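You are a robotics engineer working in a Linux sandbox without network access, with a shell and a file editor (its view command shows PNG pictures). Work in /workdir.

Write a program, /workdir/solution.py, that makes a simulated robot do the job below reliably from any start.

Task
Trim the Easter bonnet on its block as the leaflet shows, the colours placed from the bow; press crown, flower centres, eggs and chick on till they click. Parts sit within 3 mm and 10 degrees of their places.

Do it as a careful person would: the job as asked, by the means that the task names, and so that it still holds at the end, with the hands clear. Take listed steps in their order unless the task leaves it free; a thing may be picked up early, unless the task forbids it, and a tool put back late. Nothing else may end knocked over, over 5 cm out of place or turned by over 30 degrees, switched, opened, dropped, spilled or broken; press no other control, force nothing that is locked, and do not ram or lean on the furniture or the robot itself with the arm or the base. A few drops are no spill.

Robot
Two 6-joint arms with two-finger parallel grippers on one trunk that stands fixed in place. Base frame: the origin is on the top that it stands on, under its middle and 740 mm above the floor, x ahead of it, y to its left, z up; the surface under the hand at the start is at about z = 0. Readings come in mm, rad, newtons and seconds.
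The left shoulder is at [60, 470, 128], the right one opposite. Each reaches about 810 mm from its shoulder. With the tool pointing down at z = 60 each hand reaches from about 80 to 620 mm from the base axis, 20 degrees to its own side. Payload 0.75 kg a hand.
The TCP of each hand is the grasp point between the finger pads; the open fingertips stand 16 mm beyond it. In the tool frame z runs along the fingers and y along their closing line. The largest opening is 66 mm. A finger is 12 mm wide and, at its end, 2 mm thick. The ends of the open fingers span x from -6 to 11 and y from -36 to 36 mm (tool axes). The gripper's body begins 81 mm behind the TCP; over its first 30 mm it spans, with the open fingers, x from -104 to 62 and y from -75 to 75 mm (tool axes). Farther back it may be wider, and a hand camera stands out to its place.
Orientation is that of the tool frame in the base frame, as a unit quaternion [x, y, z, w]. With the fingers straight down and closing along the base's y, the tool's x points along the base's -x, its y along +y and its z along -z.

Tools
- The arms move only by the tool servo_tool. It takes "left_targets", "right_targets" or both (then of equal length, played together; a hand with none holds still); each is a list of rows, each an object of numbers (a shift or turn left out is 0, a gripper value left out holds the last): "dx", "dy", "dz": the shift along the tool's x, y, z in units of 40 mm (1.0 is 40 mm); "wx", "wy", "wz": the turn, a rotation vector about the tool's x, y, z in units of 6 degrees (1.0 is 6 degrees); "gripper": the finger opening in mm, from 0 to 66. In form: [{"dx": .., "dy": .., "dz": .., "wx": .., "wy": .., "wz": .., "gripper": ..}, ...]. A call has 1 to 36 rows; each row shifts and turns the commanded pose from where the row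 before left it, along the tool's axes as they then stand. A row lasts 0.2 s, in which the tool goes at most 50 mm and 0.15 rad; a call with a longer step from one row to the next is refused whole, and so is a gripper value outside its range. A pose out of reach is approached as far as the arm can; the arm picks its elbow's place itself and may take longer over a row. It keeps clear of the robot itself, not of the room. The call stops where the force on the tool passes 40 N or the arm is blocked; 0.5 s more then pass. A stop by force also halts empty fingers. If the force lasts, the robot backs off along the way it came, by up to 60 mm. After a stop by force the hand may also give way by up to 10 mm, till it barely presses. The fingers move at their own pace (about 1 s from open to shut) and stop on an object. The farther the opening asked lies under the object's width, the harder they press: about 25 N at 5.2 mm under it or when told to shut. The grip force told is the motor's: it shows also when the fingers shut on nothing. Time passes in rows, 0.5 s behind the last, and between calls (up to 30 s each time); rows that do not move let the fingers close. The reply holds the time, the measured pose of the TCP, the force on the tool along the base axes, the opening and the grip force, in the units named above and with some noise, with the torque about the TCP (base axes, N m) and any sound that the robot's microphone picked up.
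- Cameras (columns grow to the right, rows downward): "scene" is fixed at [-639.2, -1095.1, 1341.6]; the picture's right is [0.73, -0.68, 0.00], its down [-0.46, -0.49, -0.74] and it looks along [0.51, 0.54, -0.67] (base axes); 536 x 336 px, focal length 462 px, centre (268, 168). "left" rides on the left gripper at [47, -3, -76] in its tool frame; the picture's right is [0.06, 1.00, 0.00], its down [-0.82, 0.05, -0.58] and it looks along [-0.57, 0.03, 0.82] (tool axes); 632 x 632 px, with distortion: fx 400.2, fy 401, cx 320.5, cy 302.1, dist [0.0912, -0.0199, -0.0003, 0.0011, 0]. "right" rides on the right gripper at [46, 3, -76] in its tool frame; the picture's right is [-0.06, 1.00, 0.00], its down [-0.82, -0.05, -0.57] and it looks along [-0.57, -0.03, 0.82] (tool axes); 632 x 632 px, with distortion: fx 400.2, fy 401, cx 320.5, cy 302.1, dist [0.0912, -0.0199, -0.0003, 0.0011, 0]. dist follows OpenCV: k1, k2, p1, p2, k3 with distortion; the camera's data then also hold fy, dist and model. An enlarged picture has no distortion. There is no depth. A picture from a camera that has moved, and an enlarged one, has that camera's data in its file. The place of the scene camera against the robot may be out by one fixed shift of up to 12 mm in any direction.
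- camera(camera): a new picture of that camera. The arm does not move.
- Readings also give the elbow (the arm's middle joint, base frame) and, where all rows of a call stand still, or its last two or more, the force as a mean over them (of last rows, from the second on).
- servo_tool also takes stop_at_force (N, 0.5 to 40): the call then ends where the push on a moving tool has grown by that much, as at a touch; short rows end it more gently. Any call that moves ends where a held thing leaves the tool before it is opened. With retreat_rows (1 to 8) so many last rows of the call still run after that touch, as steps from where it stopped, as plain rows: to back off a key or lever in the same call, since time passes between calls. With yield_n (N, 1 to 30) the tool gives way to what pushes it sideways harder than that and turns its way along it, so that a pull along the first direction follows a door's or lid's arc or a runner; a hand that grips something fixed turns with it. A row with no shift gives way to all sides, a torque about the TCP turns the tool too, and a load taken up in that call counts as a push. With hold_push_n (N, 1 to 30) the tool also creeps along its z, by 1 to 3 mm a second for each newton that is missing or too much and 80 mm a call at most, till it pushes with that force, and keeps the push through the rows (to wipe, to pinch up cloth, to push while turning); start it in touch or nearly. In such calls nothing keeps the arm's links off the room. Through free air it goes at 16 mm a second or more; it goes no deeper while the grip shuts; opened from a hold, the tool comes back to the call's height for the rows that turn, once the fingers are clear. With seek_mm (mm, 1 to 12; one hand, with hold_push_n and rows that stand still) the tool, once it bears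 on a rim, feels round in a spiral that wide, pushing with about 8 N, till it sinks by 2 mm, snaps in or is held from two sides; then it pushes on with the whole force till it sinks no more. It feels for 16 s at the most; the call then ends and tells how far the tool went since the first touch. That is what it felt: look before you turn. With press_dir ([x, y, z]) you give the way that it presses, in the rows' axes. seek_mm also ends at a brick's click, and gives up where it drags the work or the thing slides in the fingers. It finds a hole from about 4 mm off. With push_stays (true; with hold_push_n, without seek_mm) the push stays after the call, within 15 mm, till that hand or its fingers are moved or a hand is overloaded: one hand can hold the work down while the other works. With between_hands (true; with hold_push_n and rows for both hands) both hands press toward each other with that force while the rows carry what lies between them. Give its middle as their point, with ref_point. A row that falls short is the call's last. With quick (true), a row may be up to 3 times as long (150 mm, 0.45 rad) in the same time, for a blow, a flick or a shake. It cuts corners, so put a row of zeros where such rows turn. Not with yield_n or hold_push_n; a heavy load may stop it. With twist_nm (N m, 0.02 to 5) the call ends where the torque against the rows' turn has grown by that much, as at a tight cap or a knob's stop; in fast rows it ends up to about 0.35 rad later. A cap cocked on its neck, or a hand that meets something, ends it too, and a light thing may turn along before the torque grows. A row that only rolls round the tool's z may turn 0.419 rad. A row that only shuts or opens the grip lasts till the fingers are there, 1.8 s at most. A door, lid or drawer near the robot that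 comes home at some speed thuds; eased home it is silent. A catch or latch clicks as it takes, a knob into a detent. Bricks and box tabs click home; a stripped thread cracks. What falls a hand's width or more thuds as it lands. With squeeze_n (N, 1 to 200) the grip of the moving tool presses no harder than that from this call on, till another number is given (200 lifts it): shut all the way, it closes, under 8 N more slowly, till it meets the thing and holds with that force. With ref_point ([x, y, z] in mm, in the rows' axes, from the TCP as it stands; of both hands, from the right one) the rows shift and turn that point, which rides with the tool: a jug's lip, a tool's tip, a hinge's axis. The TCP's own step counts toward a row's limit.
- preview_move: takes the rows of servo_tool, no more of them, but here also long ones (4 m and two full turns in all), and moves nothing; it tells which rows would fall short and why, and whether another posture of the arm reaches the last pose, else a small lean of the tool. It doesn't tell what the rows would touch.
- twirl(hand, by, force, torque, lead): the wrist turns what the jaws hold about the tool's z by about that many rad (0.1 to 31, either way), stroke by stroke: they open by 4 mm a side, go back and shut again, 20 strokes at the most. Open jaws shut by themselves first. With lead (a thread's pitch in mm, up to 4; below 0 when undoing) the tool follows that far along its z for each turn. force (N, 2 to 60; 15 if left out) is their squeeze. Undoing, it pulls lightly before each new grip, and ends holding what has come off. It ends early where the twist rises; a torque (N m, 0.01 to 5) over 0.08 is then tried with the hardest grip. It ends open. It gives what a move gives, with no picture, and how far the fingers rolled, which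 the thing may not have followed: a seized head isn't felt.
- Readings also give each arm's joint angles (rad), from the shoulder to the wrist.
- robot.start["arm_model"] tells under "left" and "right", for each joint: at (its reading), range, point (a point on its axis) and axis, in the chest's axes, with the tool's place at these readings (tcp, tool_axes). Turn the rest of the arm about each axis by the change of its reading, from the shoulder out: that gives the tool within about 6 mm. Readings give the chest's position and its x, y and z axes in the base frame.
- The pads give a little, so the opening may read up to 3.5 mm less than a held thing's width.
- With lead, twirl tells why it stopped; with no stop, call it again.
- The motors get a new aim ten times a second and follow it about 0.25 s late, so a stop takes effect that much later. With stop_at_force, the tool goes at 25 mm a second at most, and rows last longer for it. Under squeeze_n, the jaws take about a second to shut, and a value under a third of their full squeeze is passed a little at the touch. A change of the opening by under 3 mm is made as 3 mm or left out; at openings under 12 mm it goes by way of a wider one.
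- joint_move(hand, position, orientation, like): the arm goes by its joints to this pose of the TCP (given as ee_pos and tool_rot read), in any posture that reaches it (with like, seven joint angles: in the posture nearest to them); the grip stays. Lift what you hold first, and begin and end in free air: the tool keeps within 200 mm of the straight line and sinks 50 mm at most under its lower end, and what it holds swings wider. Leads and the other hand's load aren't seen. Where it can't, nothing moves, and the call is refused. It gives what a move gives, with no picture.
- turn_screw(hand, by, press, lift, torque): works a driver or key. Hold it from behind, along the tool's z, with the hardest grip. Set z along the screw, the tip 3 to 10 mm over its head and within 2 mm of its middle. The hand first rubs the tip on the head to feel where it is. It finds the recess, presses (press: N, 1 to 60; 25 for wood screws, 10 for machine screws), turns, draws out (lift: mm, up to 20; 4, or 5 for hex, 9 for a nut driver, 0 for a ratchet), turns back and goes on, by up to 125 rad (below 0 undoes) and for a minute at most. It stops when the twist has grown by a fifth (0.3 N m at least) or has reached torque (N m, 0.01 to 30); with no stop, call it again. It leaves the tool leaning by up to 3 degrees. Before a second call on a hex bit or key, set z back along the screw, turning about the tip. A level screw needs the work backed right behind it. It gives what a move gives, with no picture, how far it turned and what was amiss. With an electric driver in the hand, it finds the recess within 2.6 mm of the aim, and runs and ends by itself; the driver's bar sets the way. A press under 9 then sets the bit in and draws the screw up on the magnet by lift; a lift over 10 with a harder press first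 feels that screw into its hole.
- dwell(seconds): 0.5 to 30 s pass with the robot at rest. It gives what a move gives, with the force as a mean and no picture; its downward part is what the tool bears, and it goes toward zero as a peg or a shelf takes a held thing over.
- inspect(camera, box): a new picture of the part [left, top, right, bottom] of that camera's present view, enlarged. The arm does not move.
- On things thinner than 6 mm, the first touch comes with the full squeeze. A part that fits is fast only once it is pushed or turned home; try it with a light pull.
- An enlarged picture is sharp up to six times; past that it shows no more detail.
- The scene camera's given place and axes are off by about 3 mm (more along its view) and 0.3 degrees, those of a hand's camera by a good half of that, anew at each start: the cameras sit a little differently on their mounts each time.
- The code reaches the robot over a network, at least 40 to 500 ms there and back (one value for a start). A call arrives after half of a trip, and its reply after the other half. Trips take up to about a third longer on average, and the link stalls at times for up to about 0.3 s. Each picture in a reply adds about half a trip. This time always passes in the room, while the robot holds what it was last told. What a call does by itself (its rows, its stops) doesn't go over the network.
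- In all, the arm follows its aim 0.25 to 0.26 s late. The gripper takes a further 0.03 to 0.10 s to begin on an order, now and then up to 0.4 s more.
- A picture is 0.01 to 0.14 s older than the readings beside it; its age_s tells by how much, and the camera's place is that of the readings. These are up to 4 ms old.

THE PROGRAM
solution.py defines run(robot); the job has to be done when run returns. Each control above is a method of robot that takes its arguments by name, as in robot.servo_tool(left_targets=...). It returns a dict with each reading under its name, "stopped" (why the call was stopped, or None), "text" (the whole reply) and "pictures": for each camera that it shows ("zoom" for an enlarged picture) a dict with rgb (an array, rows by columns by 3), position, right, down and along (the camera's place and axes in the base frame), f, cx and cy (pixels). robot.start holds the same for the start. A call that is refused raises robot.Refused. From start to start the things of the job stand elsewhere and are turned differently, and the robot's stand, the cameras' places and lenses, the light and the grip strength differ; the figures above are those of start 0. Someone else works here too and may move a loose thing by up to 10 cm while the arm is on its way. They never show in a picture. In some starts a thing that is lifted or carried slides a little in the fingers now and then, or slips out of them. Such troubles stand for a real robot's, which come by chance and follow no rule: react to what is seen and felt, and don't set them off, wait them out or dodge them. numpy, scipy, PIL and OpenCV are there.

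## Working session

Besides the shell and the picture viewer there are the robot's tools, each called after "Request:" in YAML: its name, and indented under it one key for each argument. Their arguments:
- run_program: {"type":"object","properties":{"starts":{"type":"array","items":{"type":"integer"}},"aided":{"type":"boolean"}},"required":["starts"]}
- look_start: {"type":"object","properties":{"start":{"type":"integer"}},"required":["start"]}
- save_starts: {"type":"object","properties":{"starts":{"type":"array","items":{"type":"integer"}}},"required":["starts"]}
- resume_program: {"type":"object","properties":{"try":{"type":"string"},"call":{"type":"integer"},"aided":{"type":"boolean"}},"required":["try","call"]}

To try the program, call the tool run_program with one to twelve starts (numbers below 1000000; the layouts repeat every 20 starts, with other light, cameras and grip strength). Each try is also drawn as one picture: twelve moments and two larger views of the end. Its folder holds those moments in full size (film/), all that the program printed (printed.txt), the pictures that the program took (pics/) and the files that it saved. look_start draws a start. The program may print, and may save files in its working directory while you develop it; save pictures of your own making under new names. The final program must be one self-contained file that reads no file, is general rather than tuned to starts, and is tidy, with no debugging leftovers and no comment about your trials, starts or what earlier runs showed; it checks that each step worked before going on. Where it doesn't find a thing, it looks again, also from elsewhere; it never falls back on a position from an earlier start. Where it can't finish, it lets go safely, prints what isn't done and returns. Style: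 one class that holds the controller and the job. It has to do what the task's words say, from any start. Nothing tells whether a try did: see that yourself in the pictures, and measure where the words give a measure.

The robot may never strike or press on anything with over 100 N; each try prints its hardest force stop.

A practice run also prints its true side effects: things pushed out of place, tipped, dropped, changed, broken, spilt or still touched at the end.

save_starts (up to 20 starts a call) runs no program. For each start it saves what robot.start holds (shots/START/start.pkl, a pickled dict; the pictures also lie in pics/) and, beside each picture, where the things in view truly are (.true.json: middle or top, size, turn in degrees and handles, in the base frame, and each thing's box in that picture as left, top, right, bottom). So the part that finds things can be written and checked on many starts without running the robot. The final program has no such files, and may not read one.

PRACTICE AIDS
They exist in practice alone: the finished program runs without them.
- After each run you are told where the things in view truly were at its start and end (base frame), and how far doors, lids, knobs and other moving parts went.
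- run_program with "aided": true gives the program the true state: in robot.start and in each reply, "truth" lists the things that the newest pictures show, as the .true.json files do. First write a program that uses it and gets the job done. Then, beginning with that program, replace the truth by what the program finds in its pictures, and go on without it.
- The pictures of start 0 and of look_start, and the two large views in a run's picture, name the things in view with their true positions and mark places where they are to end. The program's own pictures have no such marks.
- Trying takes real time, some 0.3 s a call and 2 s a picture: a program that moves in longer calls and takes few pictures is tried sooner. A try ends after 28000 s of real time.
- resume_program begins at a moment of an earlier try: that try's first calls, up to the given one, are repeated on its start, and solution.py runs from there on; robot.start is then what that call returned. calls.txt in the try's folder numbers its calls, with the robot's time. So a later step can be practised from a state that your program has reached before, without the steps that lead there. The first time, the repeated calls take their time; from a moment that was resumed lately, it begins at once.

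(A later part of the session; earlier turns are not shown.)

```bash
        if thing.kind in SOFT:
            form = squashed(form, thing.hold[1, :3], min(1, (self.opening[self.hand] + 1.7) / thing.width))

        def fitted(start, slack):
            return judge([local], thing.sort, fit([local], form, colour, start, slack, (12, 6, 4, 2.5, 2)), form)

        fits = [fitted(thing.hold, [2, 0.7, 1, 0.02, 0.08, 0.05])]
        if fits[0].quality < 0.8 * thing.hold_quality:
            pivot = pose(FINGERTIP - UP * 5)
            swung = pivot @ pose(rot=spin(1, np.arange(-70, 71, 10) * DEG)) @ inv(pivot) @ thing.hold
            scores, starts = map(np.concatenate, zip(*(search(local, form, colour, [start], 10) for start in swung)))
            fits += [fitted(start, [4, 0.7, 4, 0.05, 0.15, 0.1]) for start in starts[np.argsort(-scores)[:4]]]
            self.note("searched")
        found = max(fits, key=lambda found: found.quality)
        self.note("hold", found.share, found.filled, gap(found.frame, thing.hold) * [1, 1, 1, 57, 57, 57], self.opening[self.hand])
        self.show(view, (form, view.tool @ found.frame))
        if self.opening[self.hand] < 0.4 * thing.width or found.filled < 0.5 or found.quality < 0.25:
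            thing.known = ROUGH
            raise RuntimeError("the part isn't in the fingers as it was")
        thing.hold, thing.hold_quality = found.frame, found.quality

    def move_bonnet(self, frame):
        """Take that for the brim's pose, and so for that of the block and all that sits on it."""
        self.the("brim").frame = frame
        self.the("block").frame = pose(frame[:3, 3] * [1, 1, 0])
        for thing in self.things:
            if thing.step:
                thing.frame = self.seat(thing.step)

    def check_bonnet(self, views):
        """Find the brim on the block anew, near to where it was. False if the pictures don't show it there."""
        brim, held = self.the("brim"), [self.held] if self.held else []
        on_top = [thing for thing in self.things if thing.step and thing is not brim]
        frame = standing([*brim.frame[:2, 3], BLOCK_TOP], heading(brim.frame[:3, 0]))
        masked = [self.without(view, on_top + held) for view in views]
        rim = fit(masked, RIM, "straw", frame, BRIM_SLACK, (16, 8, 4, 2))
        frame = standing([*rim.frame[:2, 3], BLOCK_TOP], heading(frame[:3, 0]) + brim_turn(masked, rim.frame))
        masked = [self.without(view, [thing for thing in on_top if thing.kind in ROLLING] + held) for view in views]
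        found = fit(masked, CROWNED if self.the("crown").step else SHAPES["brim"], "straw", frame, BRIM_SLACK, (6, 3, 2, 2))
        self.note("bonnet", rim.share, rim.points, gap(found.frame, brim.frame) * [1, 1, 1, 57, 57, 57], found.frame[2, 3])
        self.show(views[-1], ("bonnet", found.frame), *([(self.held.kind, views[-1].tool @ self.held.hold)] if self.held else []))
        if rim.share > 0.4:
            self.move_bonnet(found.frame)
        return rim.share > 0.4

    def review(self):
        """Make sure of where the block stands, and of where the bow of the brim on it points."""
        block, brim, views = self.the("block"), self.the("brim"), []
        if not brim.step:
            return self.locate(block)
        for _ in range(5):
            view = self.look_at(brim.frame[:3, 3], 270, views)
            views.append(view)
            level = standing([*brim.frame[:2, 3], BLOCK_TOP], heading(brim.frame[:3, 0]))
            starts = level, search(view, RIM, "straw", [level], 110)[1][0]
            rim = max((fit([view], RIM, "straw", start, BRIM_SLACK, (24, 12, 6, 3, 2)) for start in starts), key=lambda rim: rim.points)
            frame = toward_bow(view, rim.frame)
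            self.note("review", rim.share, rim.points, frame is not None and gap(frame, brim.frame) * [1, 1, 1, 57, 57, 57])
            if frame is not None and rim.share > 0.3:
                self.move_bonnet(frame)
                if self.check_bonnet([view]):
                    block.known = SURE
                    return
        if not self.the("crown").step:
            brim.step, brim.known = None, LOST
        raise RuntimeError("the brim and its bow aren't to be seen on the block")

    def in_place(self, thing, step):
        """Whether the part is where the step wants it, or needs only to be pressed down."""
        off = gap(thing.frame, self.seat(step, thing.frame))
        twisted = thing.kind in (*CUPS, "chick") and abs(off[5]) > min(5 + len(self.failed), 8) * DEG
        self.note("in_place", thing.kind, off * [1, 1, 1, 57, 57, 57])
        return (norm(off[:2]) < 4 and -4 < off[2] < (8 if thing.kind in CLICKING else 3)
                and tilt(thing.frame) < 8 * DEG and not twisted)

    def check_seat(self, thing, step):
        """Whether the part that was just let go is seen to sit in its place."""
        view, seat = self.look(), self.seat(step, thing.frame)
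        if not self.check_bonnet([self.without(view, [thing])]):
            return False
        view = self.without(view, [self.the("crown")] * (thing.kind == "band"))
        found = fit([view], SHAPES[thing.kind], thing.sort[1], seat, [3, 3, 1.5, 0.05, 0.05, 0.2], (12, 6, 4, 2.5, 2))
        self.note("seat", thing.kind, judge([view], thing.sort, found).share, found.filled)
        self.show(view, (thing.kind, found.frame))
        thing.frame = found.frame
        return judge([view], thing.sort, found).quality > 0.45 and self.in_place(thing, step)

    def check_below(self, view, step):
        """Make sure that the part is still there on which this step's part is to lie."""
        for thing in sorted(self.stack(step), key=lambda thing: thing.frame[2, 3])[-1:]:
            share = coloured(self.without(view, [self.held]), thing.sort, thing.frame)
            self.note("below", thing.sort, share)
            if share is not None and share < 0.15:
                thing.step, thing.known = None, LOST
                raise RuntimeError(f"the {thing.sort[1]} {thing.kind} is gone from its place")

E
cat > src/60_plan.py <<'E'
    # ------------------------------------------------------------ planning

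    def effort(self, hand, tools, openings, room):
        """What it costs the hand to work at these poses: near its limits, leaning, close to things or where it has failed."""
        cost, able = np.full(len(tools), np.inf), np.flatnonzero(lean_of(tools) < MAX_LEAN)
        openings = np.broadcast_to(openings, len(tools))[able]
        spare = np.minimum(*(leeway(self.solve(shifted(tools[able], UP * lift), hand)) for lift in (0, HOVER + 10)))
        for opening in np.unique(openings[spare > 0.04]):
            mine = (spare > 0.04) & (openings == opening)
            chosen = tools[able[mine]]
            free = leeway_in(room, chosen, hand_balls(opening))
            cost[able[mine]] = 0.4 / spare[mine] + 3 * lean_of(chosen) ** 2 + np.where(free > -4.5, 5 * np.exp(-free / 2), np.inf)
        for tool in (tool for which, tool in self.failed if which == hand):
            cost += 5 * np.exp(-(norm(tools[:, :3, 3] - tool[:3, 3]) / 20) ** 2 - (angle_between(tools, tool) / 0.4) ** 2)
        return cost

    def room_for(self, thing, hollow=False):
        """All that is in the way of taking the part: not what lies in it, nor the flowers that it lies in."""
        return self.room(thing, *(other for other in self.things if rides(thing, other) or rides(other, thing)), hollow=hollow)

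    def takings(self, thing, frame):
        """For each hand, the grips on the part in that pose, its width in them and their cost; of a held part, its hold."""
        if thing is self.held and frame is thing.frame:
            return {self.hand: ((frame @ inv(thing.hold))[None], np.array([thing.width]), np.zeros(1))}
        tools, widths = grips(thing.kind, frame)
        room, options = self.room_for(thing), {}
        lifts = np.array([0, 3, 6] if frame is thing.frame and tilt(frame) > 0.5 else [0])
        end_on = (np.abs((tools[:, :3, 2] - 0.47 * tools[:, :3, 0]) @ frame[:3, 2]) > 0.95) * (tilt(frame) > 1)
        for hand in HANDS:
            costs = np.array([self.effort(hand, shifted(tools, UP * lift), astride(widths), room) + lift ** 2 / 3 for lift in lifts])
            cost = costs.min(0) + 2 * end_on + 0.3 * (hand != self.hand)
            options[hand] = shifted(tools, np.outer(lifts[costs.argmin(0)], UP)), widths, cost
        return options

    def best_move(self, thing, frame, goals, onward, room, seating=False):
        """The cheapest way to take the part from that pose and put it at one of the goals, each with its onward cost."""
        best = SimpleNamespace(cost=np.inf)
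        for hand, (tools, widths, taking) in self.takings(thing, frame).items():
            able = np.flatnonzero(taking < best.cost)
            puts = goals[:, None] @ inv(frame) @ tools[able]
            cost = self.effort(hand, puts.reshape(-1, 4, 4), np.tile(astride(widths[able], 5), len(goals)), room)
            cost = cost.reshape(puts.shape[:2]) + taking[able] + np.reshape(onward, (-1, 1))
            cost += 0.1 * np.arccos(np.clip(np.sum(puts[..., :3, 1] * tools[able, :3, 1], -1), -1, 1))
            if seating:
                cost += np.where(lean_of(puts) < SEAT_LEAN + 0.1 * bool(self.held), 10 * lean_of(puts) ** 2, np.inf)
            if cost.size and cost.min() < best.cost:
                goal, k = np.unravel_index(cost.argmin(), cost.shape)
                best = SimpleNamespace(cost=cost.min(), hand=hand, tool=tools[able[k]], width=widths[able[k]], goal=goals[goal],
                                       seating=seating)
        return best

    def free_spots(self, thing, count=7):
        """Open places on the table, away from the bonnet but near to it and to the part."""
        spots = np.array([[x, y, 0.] for x in range(110, 480, 15) for y in range(-330, 560, 15)])
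        room, block = self.room(thing), self.the("block").frame[:3, 3]
        free = np.minimum(clearance(room, spots[:, None]), norm(spots - block) - 105)
        score = np.minimum(free, 75) - 0.07 * (norm(spots - block) + norm(spots - thing.frame[:3, 3]))
        chosen = []
        for k in np.argsort(-score):
            if free[k] >= min(SHAPES[thing.kind].radius + 12, free.max()) and all(norm(spots[k] - spot) > 90 for spot in chosen):
                chosen.append(spots[k])
        return np.array(chosen[:count])

    def stack(self, step):
        """The cups that are on this step's pin."""
        return [thing for thing in self.things if thing.step and thing.step[1] == step[1] and thing.kind in (*CUPS, "nest")]

    def seat(self, step, like=None):
        """Where the step's part belongs; of the poses that are right, the one most like the given one."""
        brim = self.the("brim")
        frame = seat_of(step, brim.frame if brim.step else pose(self.the("block").frame[:3, 3] + UP * BLOCK_TOP))
        return frame if like is None else most_like(variants(step[0][0], frame), like)

    def plan(self, thing, step):
        """The part's next move: to its seat if it is due, else upright onto the table, else to lie better than it does."""
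        kind, due = thing.kind, thing.sort == step[0]
        step = next(own for own in [step, *STEPS] if own[0] == thing.sort)
        seats, room, seat_room = variants(kind, self.seat(step)), self.room(thing), self.room(thing, *self.stack(step))
        moves = [self.best_move(thing, thing.frame, seats, 0, seat_room, True)] if due else []
        if moves and moves[0].cost < (np.inf if kind == "brim" else 12):
            return moves[0]
        spots, yaws = self.free_spots(thing), np.arange(24) * np.pi / 12
        onward = [6 + min(self.best_move(thing, standing(spot, 0), seats, 0, seat_room, True).cost, 25) for spot in spots]
        uprights = np.array([standing(spot, yaws) for spot in spots])
        moves.append(self.best_move(thing, thing.frame, uprights.reshape(-1, 4, 4), np.repeat(onward, len(yaws)), room))
        if min(move.cost for move in moves) > 30 and tilt(thing.frame) > 0.5:
            for k in np.argsort(onward)[:3]:
                if kind in ROLLING:
                    goals = tipped(kind, thing.frame, LYING[kind], spots[k], yaws[::2])
                    later = [6 + self.best_move(thing, goal, uprights[k], onward[k], room).cost for goal in goals]
                else:
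                    tips = np.linspace(0.4, tilt(thing.frame), 6)
                    goals = tipped(kind, thing.frame, tips, spots[k], yaws[::2, None]).reshape(-1, 4, 4)
                    later = np.tile(onward[k] + 10 + 12 * tips, 12)
                moves.append(self.best_move(thing, thing.frame, goals, later, room))
        self.note("plan", np.array([move.cost for move in moves]))
        return min(moves, key=lambda move: move.cost)

    def plan_nudge(self, thing):
        """The hand, and the two ends of a stroke of its shut fingers that pushes the part toward open ground."""
        form, place = SHAPES[thing.kind], middle(thing.kind, thing.frame)
        size, floor = max(form.radius, form.height / 2), max(levels(thing.kind, thing.frame).min(), 0)
        full, solid, hollow = self.room(), self.room_for(thing), self.room_for(thing, True)
        rots = downward(np.arange(12)[:, None] * np.pi / 6, np.array([0, 25, 45]) * DEG).reshape(-1, 3, 3)
        options = []
        for way, (back, ahead) in product(circle(1, 0, 24), ((size + 7, 30), (size + 7, 60), (60, 60))):
            track = place + np.outer(np.linspace(10, ahead, 5), way)
            tight = max(0, min(form.radius, form.height / 2) - 3 - clearance(hollow, track))
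            gain = min(clearance(solid, track[-1:]) - size, 25) - 5 * tight
            tips = np.r_[place[:2], floor + 6] + np.outer(np.linspace(-back, ahead - size, 6), way)
            tools = pose(tips[:, None] - rots @ FINGERTIP, rots)
            for hand in HANDS:
                costs = self.effort(hand, tools[1:].reshape(-1, 4, 4), 0, hollow).reshape(5, -1).max(0)
                costs += self.effort(hand, tools[0], 0, full)
                options.append((costs.min() - gain, hand, *tools[[0, -1], costs.argmin()]))
        cost, *stroke = min(options, key=lambda option: option[0])
        self.note("nudge", cost, place, stroke[0], gap(stroke[2], stroke[1])[:3], lean_of(stroke[1]) / DEG)
        if cost == np.inf:
            raise RuntimeError(f"the {thing.sort[1]} {thing.kind} can't be reached")
        return stroke

E
cat > src/65_handle.py <<'E'
    # ------------------------------------------------------------ handling

    def pick(self, thing, move):
        """Look at the part from close by, take it and lift it. False if it wasn't as expected."""
        def grip_on_it():
            return most_like(grips(thing.kind, thing.frame)[0], move.tool)

        self.use(move.hand)
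        tool, lift = move.tool, UP * (move.tool[2, 3] - grip_on_it()[2, 3])
        above = UP * (np.max(posts_of(thing)[:1 if thing.kind == "crown" else None, 3]) + 6 - carry(tool, FINGERTIP[None])[0, 2])
        self.travel(self.near(shifted(tool, UP * (110 if thing.kind == "brim" else HOVER))), astride(move.width))
        for stage in range(4):
            if not self.refit(thing):
                return False
            aimed, tool = tool, shifted(grip_on_it(), lift)
            if norm(gap(tool, move.tool)[:3]) > 12:
                return False
            if stage and norm(gap(tool, aimed)[:2]) < 1:
                break
            self.settle(shifted(tool, above), tolerance=0.7)
        left = self.lower(tool)
        self.relax()
        if left > 3 + (len(self.failed) > 1) or not self.refit(thing):
            self.note("not down", left)
            return False
        self.grip(SOFT.get(thing.kind))
        self.note("gripped", thing.kind, left, self.opening[self.hand], self.reply[self.hand + "_finger_force"], gap(self.tool(), tool)[:3])
        if not (0.6 if thing.kind in SOFT else 0.85) * move.width - 2 < self.opening[self.hand] < move.width + 4:
            self.set_fingers(astride(move.width), 2)
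            return False
        self.held, thing.hold, thing.hold_quality, thing.width = thing, inv(self.tool()) @ thing.frame, 0.7, move.width
        thing.hold[1, 3] -= middle(thing.kind, thing.hold)[1]
        self.rise(30)
        self.check_hold(self.look())
        return True

    def nudge(self, thing):
        """Push a part that can't be gripped where it lies."""
        hand, start, end = self.plan_nudge(thing)
        self.failed.append((hand, start))
        self.use(hand)
        self.travel(self.near(shifted(start, UP * HOVER)))
        self.grip()
        self.settle(shifted(start, UP * 25), tolerance=1.5)
        thing.known = ROUGH
        if self.lower(start) < 5:
            thing.frame = shifted(thing.frame, 0.5 * gap(end, start)[:3])
            self.glide(end, 4, may_stop=True)
            self.glide(start, 8)
        self.rise(HOVER)

    def let_go(self, height=HOVER):
        """Open the fingers a little and draw them off upward."""
        self.relax()
        thing, self.held = self.held, None
        thing.frame, thing.known = self.tool() @ thing.hold, ROUGH
        self.set_fingers(max(self.opening[self.hand] + 4.5, thing.width + 3.5), 2)
        self.rise(height, 7)

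    def put(self, goal):
        """Set the held part down on the table."""
        thing = self.held
        self.travel(self.near(shifted(goal, UP * 25) @ inv(thing.hold)))
        if thing.known == SURE:
            self.check_hold(self.look())
        tool = goal @ inv(thing.hold)
        if lean_of(tool) > MAX_LEAN + 0.1:
            return
        self.settle(shifted(tool, UP * 8), tolerance=5)
        left = self.lower(tool, 1.)
        self.note("put", left, gap(self.tool() @ thing.hold, goal) * [1, 1, 1, 57, 57, 57])
        steady = thing.known == SURE and left < 3 and tilt(goal) < 0.01 and thing.kind != "chick"
        self.let_go(35)
        if steady:
            thing.frame, thing.known = standing([*thing.frame[:2, 3], 0], heading(thing.frame[:3, 0])), SURE

    def set_down(self):
        """Lay the held part on the table, however it sits in the fingers."""
        thing, spots = self.held, self.free_spots(self.held)
        tools = pose(spots + UP * 60, downward(heading(spots - SHOULDER[self.hand])))
        tool = tools[np.argmin(self.effort(self.hand, tools, WIDEST, self.room()))]
        fall = min(levels(thing.kind, tool @ thing.hold).min(), carry(tool, FINGERTIP[None])[0, 2] - 3)
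        self.put(shifted(tool @ thing.hold, -UP * fall))

    def sighting(self, tool, point):
        """The tool's pose, shifted sideways so that its camera sees the point past what it holds."""
        camera, ray = (tool @ self.mounts[self.hand])[:3, 3], tool[:3, 2] - 0.1 * tool[:3, 0]
        return shifted(tool, point - camera - ray * (point[2] - camera[2]) / ray[2])

    def slip_on(self, step, goal):
        """Bring the held part over its pin or post and lower it to its seat. False if it doesn't get there."""
        thing, (height, tip, _) = self.held, SEATS[self.held.kind]
        on_brim, clear, views = thing.kind != "brim", tip - height, []
        misses = sum(norm((tool @ thing.hold - goal)[:3, 3]) < 8 for _, tool in self.failed)
        aside = spin(2, 2.4 * misses)[:, 0] * np.clip(misses - 1, 0, 1.5)

        def seat(lift):
            return shifted(self.seat(step, goal), UP * lift + aside * (lift > 0))

        def over(lift):
            return seat(lift) @ inv(thing.hold)

        for stage in range(2):
            if stage:
                self.travel(self.near(over(clear + 20)))
                self.glide(over(clear + 10))
            else:
                outlooks = np.array([self.near(self.sighting(over(clear + lift), seat(clear)[:3, 3]) if on_brim else over(clear + lift))
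                                     for lift in range(23, 100, 8)])
                self.travel(outlooks[np.argmax(np.minimum(self.headroom(outlooks), 12))])
            views.append(self.look())
            self.check_hold(views[-1])
            if on_brim and not self.check_bonnet(views) and stage:
                self.the("block").known = ROUGH
                return False
            if lean_of(over(0)) > SEAT_LEAN + 0.15:
                return False
        self.check_below(views[0], step)
        self.settle(over(clear + 5), thing.hold[:3, 3])
        self.lower(over(clear - 8))
        self.check_hold(self.look())
        off = gap(self.tool() @ thing.hold, seat(clear - 8))
        self.note("entered", off * [1, 1, 1, 57, 57, 57], self.reply[self.hand + "_force"])
        if off[2] < 4 and norm(off[3:5]) < 0.15:
            left = self.lower(over(0), 1.5) if thing.kind != "chick" else 0
            self.note("lowered", left, gap(self.tool(), over(0)) * [1, 1, 1, 57, 57, 57], self.reply[self.hand + "_force"])
            if left < 7 or self.clicked:
                return True
        self.rise(over(clear + 15)[2, 3] - self.tool()[2, 3], 5)
        if not on_brim:
            self.the("block").known = ROUGH
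        return False

    def press(self):
        """Push down, harder and harder, till there is a click."""
        start = self.tool()
        for _ in range(12):
            if self.clicked or self.reply[self.hand + "_force"][2] > 32 or start[2, 3] - self.tool()[2, 3] > 10:
                break
            if not self.sink(3, may_stop=True):
                break
            self.note("press", gap(self.tool(), start)[:3], self.reply[self.hand + "_force"])

    def tap(self, thing, step):
        """Press the part on its pin home with the fingertips. True if it clicked."""
        point, opening = CLICKING[thing.kind]
        rots = downward(np.arange(24)[:, None] * np.pi / 12, LEANS[[0, 1, 3]]).reshape(-1, 3, 3)

        def tools():
            return pose(carry(thing.frame, point[None]) - rots @ FINGERTIP, rots)

        room = self.room(thing, *self.stack(step))
        costs = [self.effort(hand, tools(), opening, room) + 10 * lean_of(tools()) ** 2 + (hand != self.hand) for hand in HANDS]
        side, k = np.unravel_index(np.argmin(costs), np.shape(costs))
        self.failed.append((HANDS[side], tools()[k]))
        self.use(HANDS[side])
        self.travel(self.near(shifted(tools()[k], UP * HOVER)))
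        self.clicked = False
        self.refit(thing)
        self.set_fingers(opening, 2, squeeze_n=200)
        self.settle(shifted(tools()[k], UP * 5), tolerance=0.7)
        self.lower(tools()[k], 1.)
        self.press()
        self.relax()
        self.rise(35)
        return self.clicked

    # ------------------------------------------------------------ the steps

    def undone(self):
        return [step for step in STEPS if all(thing.step != step for thing in self.things)]

    def tick_off(self, thing, step):
        thing.frame, thing.step, thing.known, self.failed = self.seat(step, thing.frame), step, SURE, []
        if thing.kind == "brim":
            self.the("block").known = ROUGH
        self.note("DONE", step)

    def next_part(self, step):
        """The part to deal with next: one astray on the bonnet or under its brim, else the step's own or what lies in that."""
        block = self.the("block").frame[:3, 3]
        loose = [thing for thing in self.things if not thing.step and thing.kind != "block"]
        own = [thing for thing in loose if thing.sort == step[0]]
        urgent = [thing for thing in own if thing.known == LOST]
        urgent += [thing for thing in loose if thing.known != LOST and thing.kind != "brim"
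                   and norm((middle(thing.kind, thing.frame) - block)[:2]) < 95 + SHAPES[thing.kind].radius]
        thing = urgent[0] if urgent else own[0] if len(own) == 1 else min(own, key=lambda thing: self.plan(thing, step).cost)
        return next((other for other in loose if LOST not in (thing.known, other.known) and rides(other, thing)), thing)

    def fetch(self, step):
        """With empty hands, do what the step calls for next: look for its part, press it home, free it or pick it up."""
        thing = self.next_part(step)
        if thing.known != SURE:
            self.locate(thing)
        elif thing.sort == step[0] and self.in_place(thing, step):
            if thing.kind in CLICKING and not any(self.tap(thing, step) for _ in range(3)):
                print(f"The {thing.sort[1]} {thing.kind} was pressed hard, but no click was heard.")
            self.tick_off(thing, step)
        else:
            move, place = self.plan(thing, step), middle(thing.kind, thing.frame)
            misses = sum(norm(tool[:3, 3] - place) < 45 for _, tool in self.failed)
            self.note("move", step, thing.sort, move.cost, *([move.hand, move.seating, lean_of(move.tool) / DEG, tilt(move.goal) / DEG] if move.cost < np.inf else []), place, tilt(thing.frame) / DEG)
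            if move.cost > 90 or misses % 5 == 4:
                return self.nudge(thing)
            self.failed.append((move.hand, move.tool))
            if self.pick(thing, move):
                self.failed.pop()
            else:
                thing.known = ROUGH
                self.rise(35)

    def deliver(self, step):
        """Seat the held part, or put it down where it can be taken better."""
        thing, self.clicked = self.held, False
        move = self.plan(thing, step) if thing.known == SURE == self.the("block").known else None
        if move is None or move.cost == np.inf:
            self.set_down()
        elif not move.seating:
            self.put(move.goal)
        elif not self.slip_on(step, move.goal):
            self.failed.append((self.hand, move.goal @ inv(thing.hold)))
        else:
            if thing.kind in CLICKING and thing.kind != "chick" and not self.clicked:
                self.grip()
                self.press()
            self.let_go()
            if self.clicked if thing.kind in CLICKING else thing.kind == "brim" or self.check_seat(thing, step):
                self.tick_off(thing, step)

    def recover(self):
        """After a mishap, feel whether the part is still in the fingers, and draw the hand up."""
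        thing = self.held
        if thing:
            self.set_fingers(0, 8)
            if self.opening[self.hand] < 0.4 * thing.width:
                self.held, thing.frame, thing.known = None, self.tool() @ thing.hold, LOST
                self.set_fingers(astride(thing.width, 4), 2)
        self.rise(30)
        if self.held and thing.known == SURE:
            self.check_hold(self.look())

    def trim(self):
        """Work through the steps, till all are done or one of them has had all its tries."""
        spent, shaken = Counter(), False
        while (steps := self.undone()) and spent[steps[0]] < PATIENCE:
            spent[steps[0]] += 1
            try:
                if shaken:
                    shaken = False
                    self.recover()
                elif self.held:
                    self.deliver(steps[0])
                elif self.the("block").known != SURE:
                    self.review()
                else:
                    self.fetch(steps[0])
            except MISHAPS + (self.robot.Refused,) as mishap:
                self.note("MISHAP", mishap, self.held and self.held.sort, self.tool()[:3, 3])
                spent[steps[0]] += 4
                shaken = True

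    def work(self):
        """The whole job; at its end the hands are empty and clear."""
        try:
            self.start_up()
            self.survey()
            self.trim()
            if self.held:
                self.set_down()
            self.travel(lookout(self.hand, *HOME), WIDEST)
        except MISHAPS + (self.robot.Refused,) as mishap:
            print("Stopped:", mishap)
        for (kind, colour), _ in self.undone():
            print(f"Not done: the {colour} {kind} isn't in its place.")


def run(robot):
    Milliner(robot).work()
E
python - <<'E'
def sub(f,a,b):
    s=open(f).read(); assert s.count(a)==1,(f,a); open(f,'w').write(s.replace(a,b))
sub('/workdir/src/10_kin.py','from types import SimpleNamespace\n','from collections import Counter\nfrom itertools import product\nfrom types import SimpleNamespace\n')
sub('/workdir/src/50_job.py','PATIENCE = 45    # actions that one step may take\n','PATIENCE = 45    # actions that one step may take\nMISHAPS = (RuntimeError, ValueError, cv2.error)\nBRIM_SLACK = [5, 5, 1, 0.006, 0.006, 0.1]\n')
sub('/workdir/src/45_grips.py','''def leeway(q):''','''def most_like(frames, frame):
    return frames[np.argmin(angle_between(frames, frame))]


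def astride(width, spare=8):
    return np.minimum(width + spare, WIDEST)


def leeway(q):''')
sub('/workdir/src/45_grips.py','CUPS = ("leaf", "large", "small")\n','CUPS = ("leaf", "large", "small")\nLYING = {"egg": 100 * DEG, "centre": 86 * DEG, "chick": 97 * DEG}    # how far they tilt when they lie on the table\n')
sub('/workdir/src/35_detect.py','known=known, step=None, misses=0)','known=known, step=None)')
E
grep -n "Refused" exp/*.py dev.py | head
```

```text
(no output)
```

```bash
cd /workdir; ls; wc -l src/*.py devjob.py exp/*.py; cat mk.sh; cat src/10_kin.py src/20_shapes.py
```

```text
__pycache__
dev.py
devjob.py
exp
mk.sh
mont.py
old
pics
rs.sh
runs
shots
solution.py
src
start0
tmp
   125 src/10_kin.py
   103 src/20_shapes.py
   249 src/30_vision.py
   325 src/35_detect.py
   135 src/40_space.py
    85 src/45_grips.py
   302 src/50_job.py
   218 src/55_look.py
   121 src/60_plan.py
   278 src/65_handle.py
    38 devjob.py
    78 exp/base.py
    16 exp/e1.py
    17 exp/e10.py
     3 exp/e11.py
    18 exp/e12.py
    13 exp/e13.py
    23 exp/e14.py
    33 exp/e15.py
    19 exp/e16.py
    32 exp/e17.py
    15 exp/e18.py
    13 exp/e19.py
    12 exp/e2.py
     4 exp/e20.py
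    16 exp/e21.py
    17 exp/e22.py
    23 exp/e23.py
    20 exp/e3.py
    17 exp/e4.py
    13 exp/e5.py
    49 exp/e6.py
    48 exp/e7.py
    24 exp/e8.py
    15 exp/e9.py
    15 exp/full.py
     4 exp/r.py
    10 exp/sv.py
    39 exp/vis.py
     4 exp/x.py
  2589 total
#!/bin/bash
cd /workdir; cat src/*.py devjob.py $1 > solution.py; python -m py_compile solution.py
"""Trim the Easter bonnet.  Lengths are in mm, angles in rad, poses are 4 x 4 matrices in the base frame."""
from collections import Counter
from itertools import product
from types import SimpleNamespace

import cv2
import numpy as np
from scipy.spatial.transform import Rotation

DEG = np.pi / 180
UP = np.array([0., 0., 1.])

# ---------------------------------------------------------------- poses


def spin(axis, angle):
    """Rotation matrices about the x, y or z axis (0, 1, 2) for any array of angles."""
    c, s = np.cos(angle), np.sin(angle)
    i, j = (axis + 1) % 3, (axis + 2) % 3
    rot = np.zeros(np.shape(angle) + (3, 3))
    rot[..., axis, axis] = 1
    rot[..., i, i], rot[..., i, j], rot[..., j, i], rot[..., j, j] = c, -s, s, c
    return rot


def pose(pos=(0, 0, 0), rot=np.eye(3)):
    pos = np.asarray(pos, float)
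    out = np.zeros(np.broadcast_shapes(pos.shape[:-1], rot.shape[:-2]) + (4, 4))
    out[..., :3, :3], out[..., :3, 3], out[..., 3, 3] = rot, pos, 1
    return out


def inv(frame):
    return np.linalg.inv(frame)


def carry(frame, points):
    return points @ np.swapaxes(frame[..., :3, :3], -1, -2) + frame[..., None, :3, 3]


def shifted(frame, step):
    return pose(frame[..., :3, 3] + step, frame[..., :3, :3])


def turn(vector):
    return cv2.Rodrigues(np.asarray(vector, float))[0]


def nudged(frame, step):
    """The frame shifted by step[:3] and turned about its own origin by step[3:], both in base axes."""
    return pose(frame[:3, 3] + step[:3], turn(step[3:]) @ frame[:3, :3])


def gap(frame, start):
    """The step that nudges start into frame."""
    rot = Rotation.from_matrix(frame[:3, :3] @ start[:3, :3].T)
    return np.r_[frame[:3, 3] - start[:3, 3], rot.as_rotvec()]


def wrap(angle, period=2 * np.pi):
    return (angle + period / 2) % period - period / 2


def heading(vector):
    return np.arctan2(vector[..., 1], vector[..., 0])


def norm(vectors):
    return np.linalg.norm(vectors, axis=-1)


def unit(vectors):
    return vectors / norm(vectors)[..., None]


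def angle_between(frames, frame):
    return np.arccos(np.clip((np.sum(frames[..., :3, :3] * frame[..., :3, :3], (-2, -1)) - 1) / 2, -1, 1))


def tilt(frame):
    return np.arccos(np.clip(frame[..., 2, 2], -1, 1))


def downward(yaw, lean=0.):
    """Tool axes with the fingers down, leaning ahead along the heading yaw, and the camera behind them."""
    return spin(2, yaw) @ spin(1, np.pi - np.asarray(lean))


# ---------------------------------------------------------------- arms

HANDS = ("left", "right")
SHOULDER = {"left": np.array([60., 470., 128.]), "right": np.array([60., -470., 128.])}
UPPER_ARM, FOREARM, HAND_LENGTH = np.array([59.5, 0., 300.]), 300., 199.8
JOINT_LOW = np.array([-2.9, -1.7, 0.42, -2.9, 0.3, -2.88])
JOINT_HIGH = np.array([2.9, 1.17, 3.0, 2.9, 2.1, 2.88])


def links(hand, q):
    """Pose of the TCP, and each joint's axis and a point on it, at the joint angles q."""
    waist = spin(2, q[..., 0])
    upper = waist @ spin(1, q[..., 1])
    fore = upper @ spin(1, q[..., 2])
    rolled = fore @ spin(2, q[..., 3])
    bent = rolled @ spin(1, q[..., 4])
    elbow = SHOULDER[hand] + upper @ UPPER_ARM
    wrist = elbow + FOREARM * fore[..., 2]
    shoulder = np.broadcast_to(SHOULDER[hand], elbow.shape)
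    axes = np.stack([waist[..., 2], waist[..., 1], waist[..., 1], fore[..., 2], rolled[..., 1], bent[..., 2]], -2)
    points = np.stack([shoulder, shoulder, elbow, wrist, wrist, wrist], -2)
    return pose(wrist + HAND_LENGTH * bent[..., 2], bent @ spin(2, q[..., 5])), axes, points


def joints(hand, tool):
    """Joint angles (elbow up, wrist bent forward) for poses of the TCP; NaN where they are too far."""
    wrist = tool[..., :3, 3] - HAND_LENGTH * tool[..., :3, 2] - SHOULDER[hand]
    upper, crank = norm(UPPER_ARM), np.arctan2(UPPER_ARM[0], UPPER_ARM[2])
    cos = (norm(wrist) ** 2 - upper ** 2 - FOREARM ** 2) / (2 * upper * FOREARM)
    bend = np.arccos(np.where(np.abs(cos) <= 1, cos, np.nan))
    rise = np.arctan2(norm(wrist[..., :2]), wrist[..., 2])
    rise = rise - np.arctan2(FOREARM * np.sin(bend), upper + FOREARM * np.cos(bend))
    rest = np.swapaxes(spin(2, heading(wrist)) @ spin(1, rise + bend), -1, -2) @ tool[..., :3, :3]
    return np.stack([heading(wrist), rise - crank, bend + crank, heading(rest[..., 2]), tilt(rest),
                     np.arctan2(rest[..., 2, 1], -rest[..., 2, 0])], -1)


# ---------------------------------------------------------------- shapes of the parts
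# Each part's frame has its origin in the middle of its underside and z along its bore.


def circle(radius, z, count=48, at=(0, 0)):
    angle = np.arange(count) * 2 * np.pi / count
    return np.c_[at[0] + radius * np.cos(angle), at[1] + radius * np.sin(angle), np.full(count, float(z))]


def lathe(profile, count=36, at=(0, 0)):
    return np.vstack([circle(radius, z, count, at) for radius, z in profile])


def ball(centre, radii):
    return lathe([(np.sin(a), np.cos(a)) for a in np.linspace(0.1, np.pi - 0.1, 12)], 24) * radii + centre


def crease(radius, z, facing=(0, 1)):
    """A circular edge, seen from the side that its face (outward, upward) is turned to."""
    return circle(radius, z), circle(*facing)


def shape(solids, creases, radius, height, period=0., marks=()):
    """Convex solids by colour (None is the part's own), sharp circles, and the turn that leaves the part alike."""
    return SimpleNamespace(solids=solids, creases=creases, radius=radius, height=height, period=period, marks=marks)


def squashed(form, across, share):
    """The shape pressed to that share of its width along the direction across."""
    press = np.eye(3) - (1 - share) * np.outer(across, across)
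    return shape({tint: [solid @ press for solid in solids] for tint, solids in form.solids.items()},
                 [(ring @ press, faces) for ring, faces in form.creases], form.radius, form.height, form.period, form.marks)


def cup(dish, root, slope, length, curl, widths, radius, height):
    """A disc with six petals; the first one points along x."""
    along, inward = np.array([np.cos(slope), 0, np.sin(slope)]), np.array([-np.sin(slope), 0, np.cos(slope)])
    stations = [0.1, 0.3, 0.45, 0.6, 0.72, 0.82, 0.9, 0.96, 1.]
    petal = np.array([[root, side * width, 0] + along * station * length + inward * (layer + curl * (side * width) ** 2)
                      for station, width in zip(stations, widths) for side in (-1, 0, 1) for layer in (0, 0.3)])
    solids = [petal @ spin(2, k * np.pi / 3).T for k in range(6)] + [lathe(dish)]
    return shape({None: solids}, [crease(2.65, FLOOR)], radius, height, np.pi / 3)


def tube(outer, inner, height):
    stave = np.array([[r * np.cos(a), r * np.sin(a), z] for r in (outer, inner) for a in (-0.11, 0, 0.11)
                      for z in (0, height)])
    staves = [stave @ spin(2, k * np.pi / 15).T for k in range(30)]
    return shape({None: staves}, [crease(inner, height), crease(outer, height)], outer, height)


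def pin(angle, foot, top, orbit):
    at = (orbit * np.cos(angle), orbit * np.sin(angle))
    return lathe([(2, foot), (2, top - 2.2), (0.9, top)], 12, at)


def bow_loop(side):
    return np.array([[83.2 + end * half, side * y, z] for end in (-1, 1) for half, y in ((5.4, 10.6), (1.8, 0)) for z in (2, 6.8)])


BLOCK_TOP, SHEET, DECK, FLOOR, CROWN_TOP, ORBIT = 40.2, 2.4, 3., 1.8, 33.1, 66.
STEM_TOP, PEG_TOP, CROWN_PIN_TOP = 25., 19.7, 51.5
HEAD, EYES = np.array([1.9, 0, 31.1]), np.array([[10., -4.2, 33.8], [10., 4.2, 33.8]])
BEAK = np.array([[12., -0.5, 31], [12., 0.5, 31], [13.2, 0, 31]])
SHAPES = {
    "block": shape({None: [lathe([(78, 0), (78, 35.9), (74.4, 39.5)], 120), lathe([(21.1, 40), (21.1, 55), (10, 67)])]},
                   [crease(76.2, 37.7)], 78., 67.),
    "brim": shape({None: [lathe([(95, 0), (95, SHEET)], 150)], "red": [bow_loop(-1), bow_loop(1)],
                   "darker": [pin((20 + 60 * k) * DEG, 6, STEM_TOP if k % 2 else PEG_TOP, ORBIT) for k in range(6)]},
                  [crease(21, 17.4), crease(23.5, 17.4)], 95., 26., 2 * np.pi),
    "crown": shape({None: [lathe([(27.5, 0), (27.5, 25.4), (25.4, CROWN_TOP)], 60)], "darker": [pin(0, 35, CROWN_PIN_TOP, 0)]},
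                   [crease(25.4, CROWN_TOP)], 27.5, 52.),
    "band": tube(31.1, 28.2, 13.1),
    "leaf": cup([(19.5, 0), (22.3, 4.5)], 18.9, 0.739, 15.1, -0.004, [11.4, 11, 10.3, 8.9, 7.4, 5.7, 3.9, 2.1, 0.6], 30., 12.),
    "large": cup([(13.5, 0), (17, 6)], 11.5, 0.842, 21.1, 0.004, [8.5, 9, 8.9, 10.3, 9.6, 8.3, 6.6, 4.5, 1.7], 25.5, 17.),
    "small": cup([(8.7, 0), (11, 6)], 8.2, 1.085, 17.9, 0.01, [5.3, 6.4, 5.8, 6.7, 6.2, 5.4, 4.3, 2.9, 1.1], 16.5, 17.),
    "centre": shape({None: [lathe([(6, 0), (7.3, 3.6), (7.8, 9.1), (8.1, 14.9), (7.9, 20.4), (6.6, 24)])]},
                    [crease(6.6, 24), crease(6, 0, (0, -1))], 8., 24.),
    "egg": shape({None: [lathe([(6.5, 0), (10, 3.4), (12.1, 8.1), (12.7, 13.6), (12.1, 18.7), (10.4, 23.8), (8.2, 28.2),
                                (5.5, 31.6), (0.2, 33.9)])]},
                 [crease(12.5, 13.5, (1, 0)), crease(12.5, 16, (1, 0)), crease(6.5, 0, (0, -1))], 12.7, 34.,
                 marks=[crease(12.5, 14.8, (1, 0))]),
    "nest": shape({None: [lathe([(12, 0), (17.9, 2.5), (21.8, 5.6), (22.4, 8), (19.2, 12.5)])]},
                  [crease(2.7, 2.1), crease(16.8, 12.5)], 22.5, 13.),
    "chick": shape({None: [lathe([(8, 0), (11.3, 3.5), (13.2, 9), (13.9, 15), (11.7, 21), (7, 26)]), ball(HEAD, 9.4),
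                           ball([0, 11.9, 14.5], [6.5, 2.2, 4.2]), ball([0, -11.9, 14.5], [6.5, 2.2, 4.2])]},
                   [crease(8, 0, (0, -1))], 13.5, 40., 2 * np.pi)}
RIM = shape({None: SHAPES["brim"].solids[None]}, [], 95., SHEET)
CROWNED = shape({**SHAPES["brim"].solids, "darker": [*SHAPES["brim"].solids["darker"], pin(0, 37, DECK + CROWN_PIN_TOP, 0)]},
                [], 95., 54.)
FINGERTIP = np.array([3.7, 0., 17.])    # between the very ends of the fingers, in the tool frame


def finger_section(back):
    """Corners of a finger's cross-section that far back from its end, with y counted from the end's inner face."""
    return np.array([[x, y, FINGERTIP[2] - back] for x in (-1.1 - 0.384 * back, 8.5 + 0.203 * back)
                     for y in (0.109 * back, 1.8 + 0.435 * back)])


def fingers(opening, backs=(0, 20, 40, 60)):
    finger = np.vstack([finger_section(back) for back in backs]) + [0, opening / 2, 0]
    return shape({None: [finger, finger * [1, -1, 1]]}, [], 0, 0)
```

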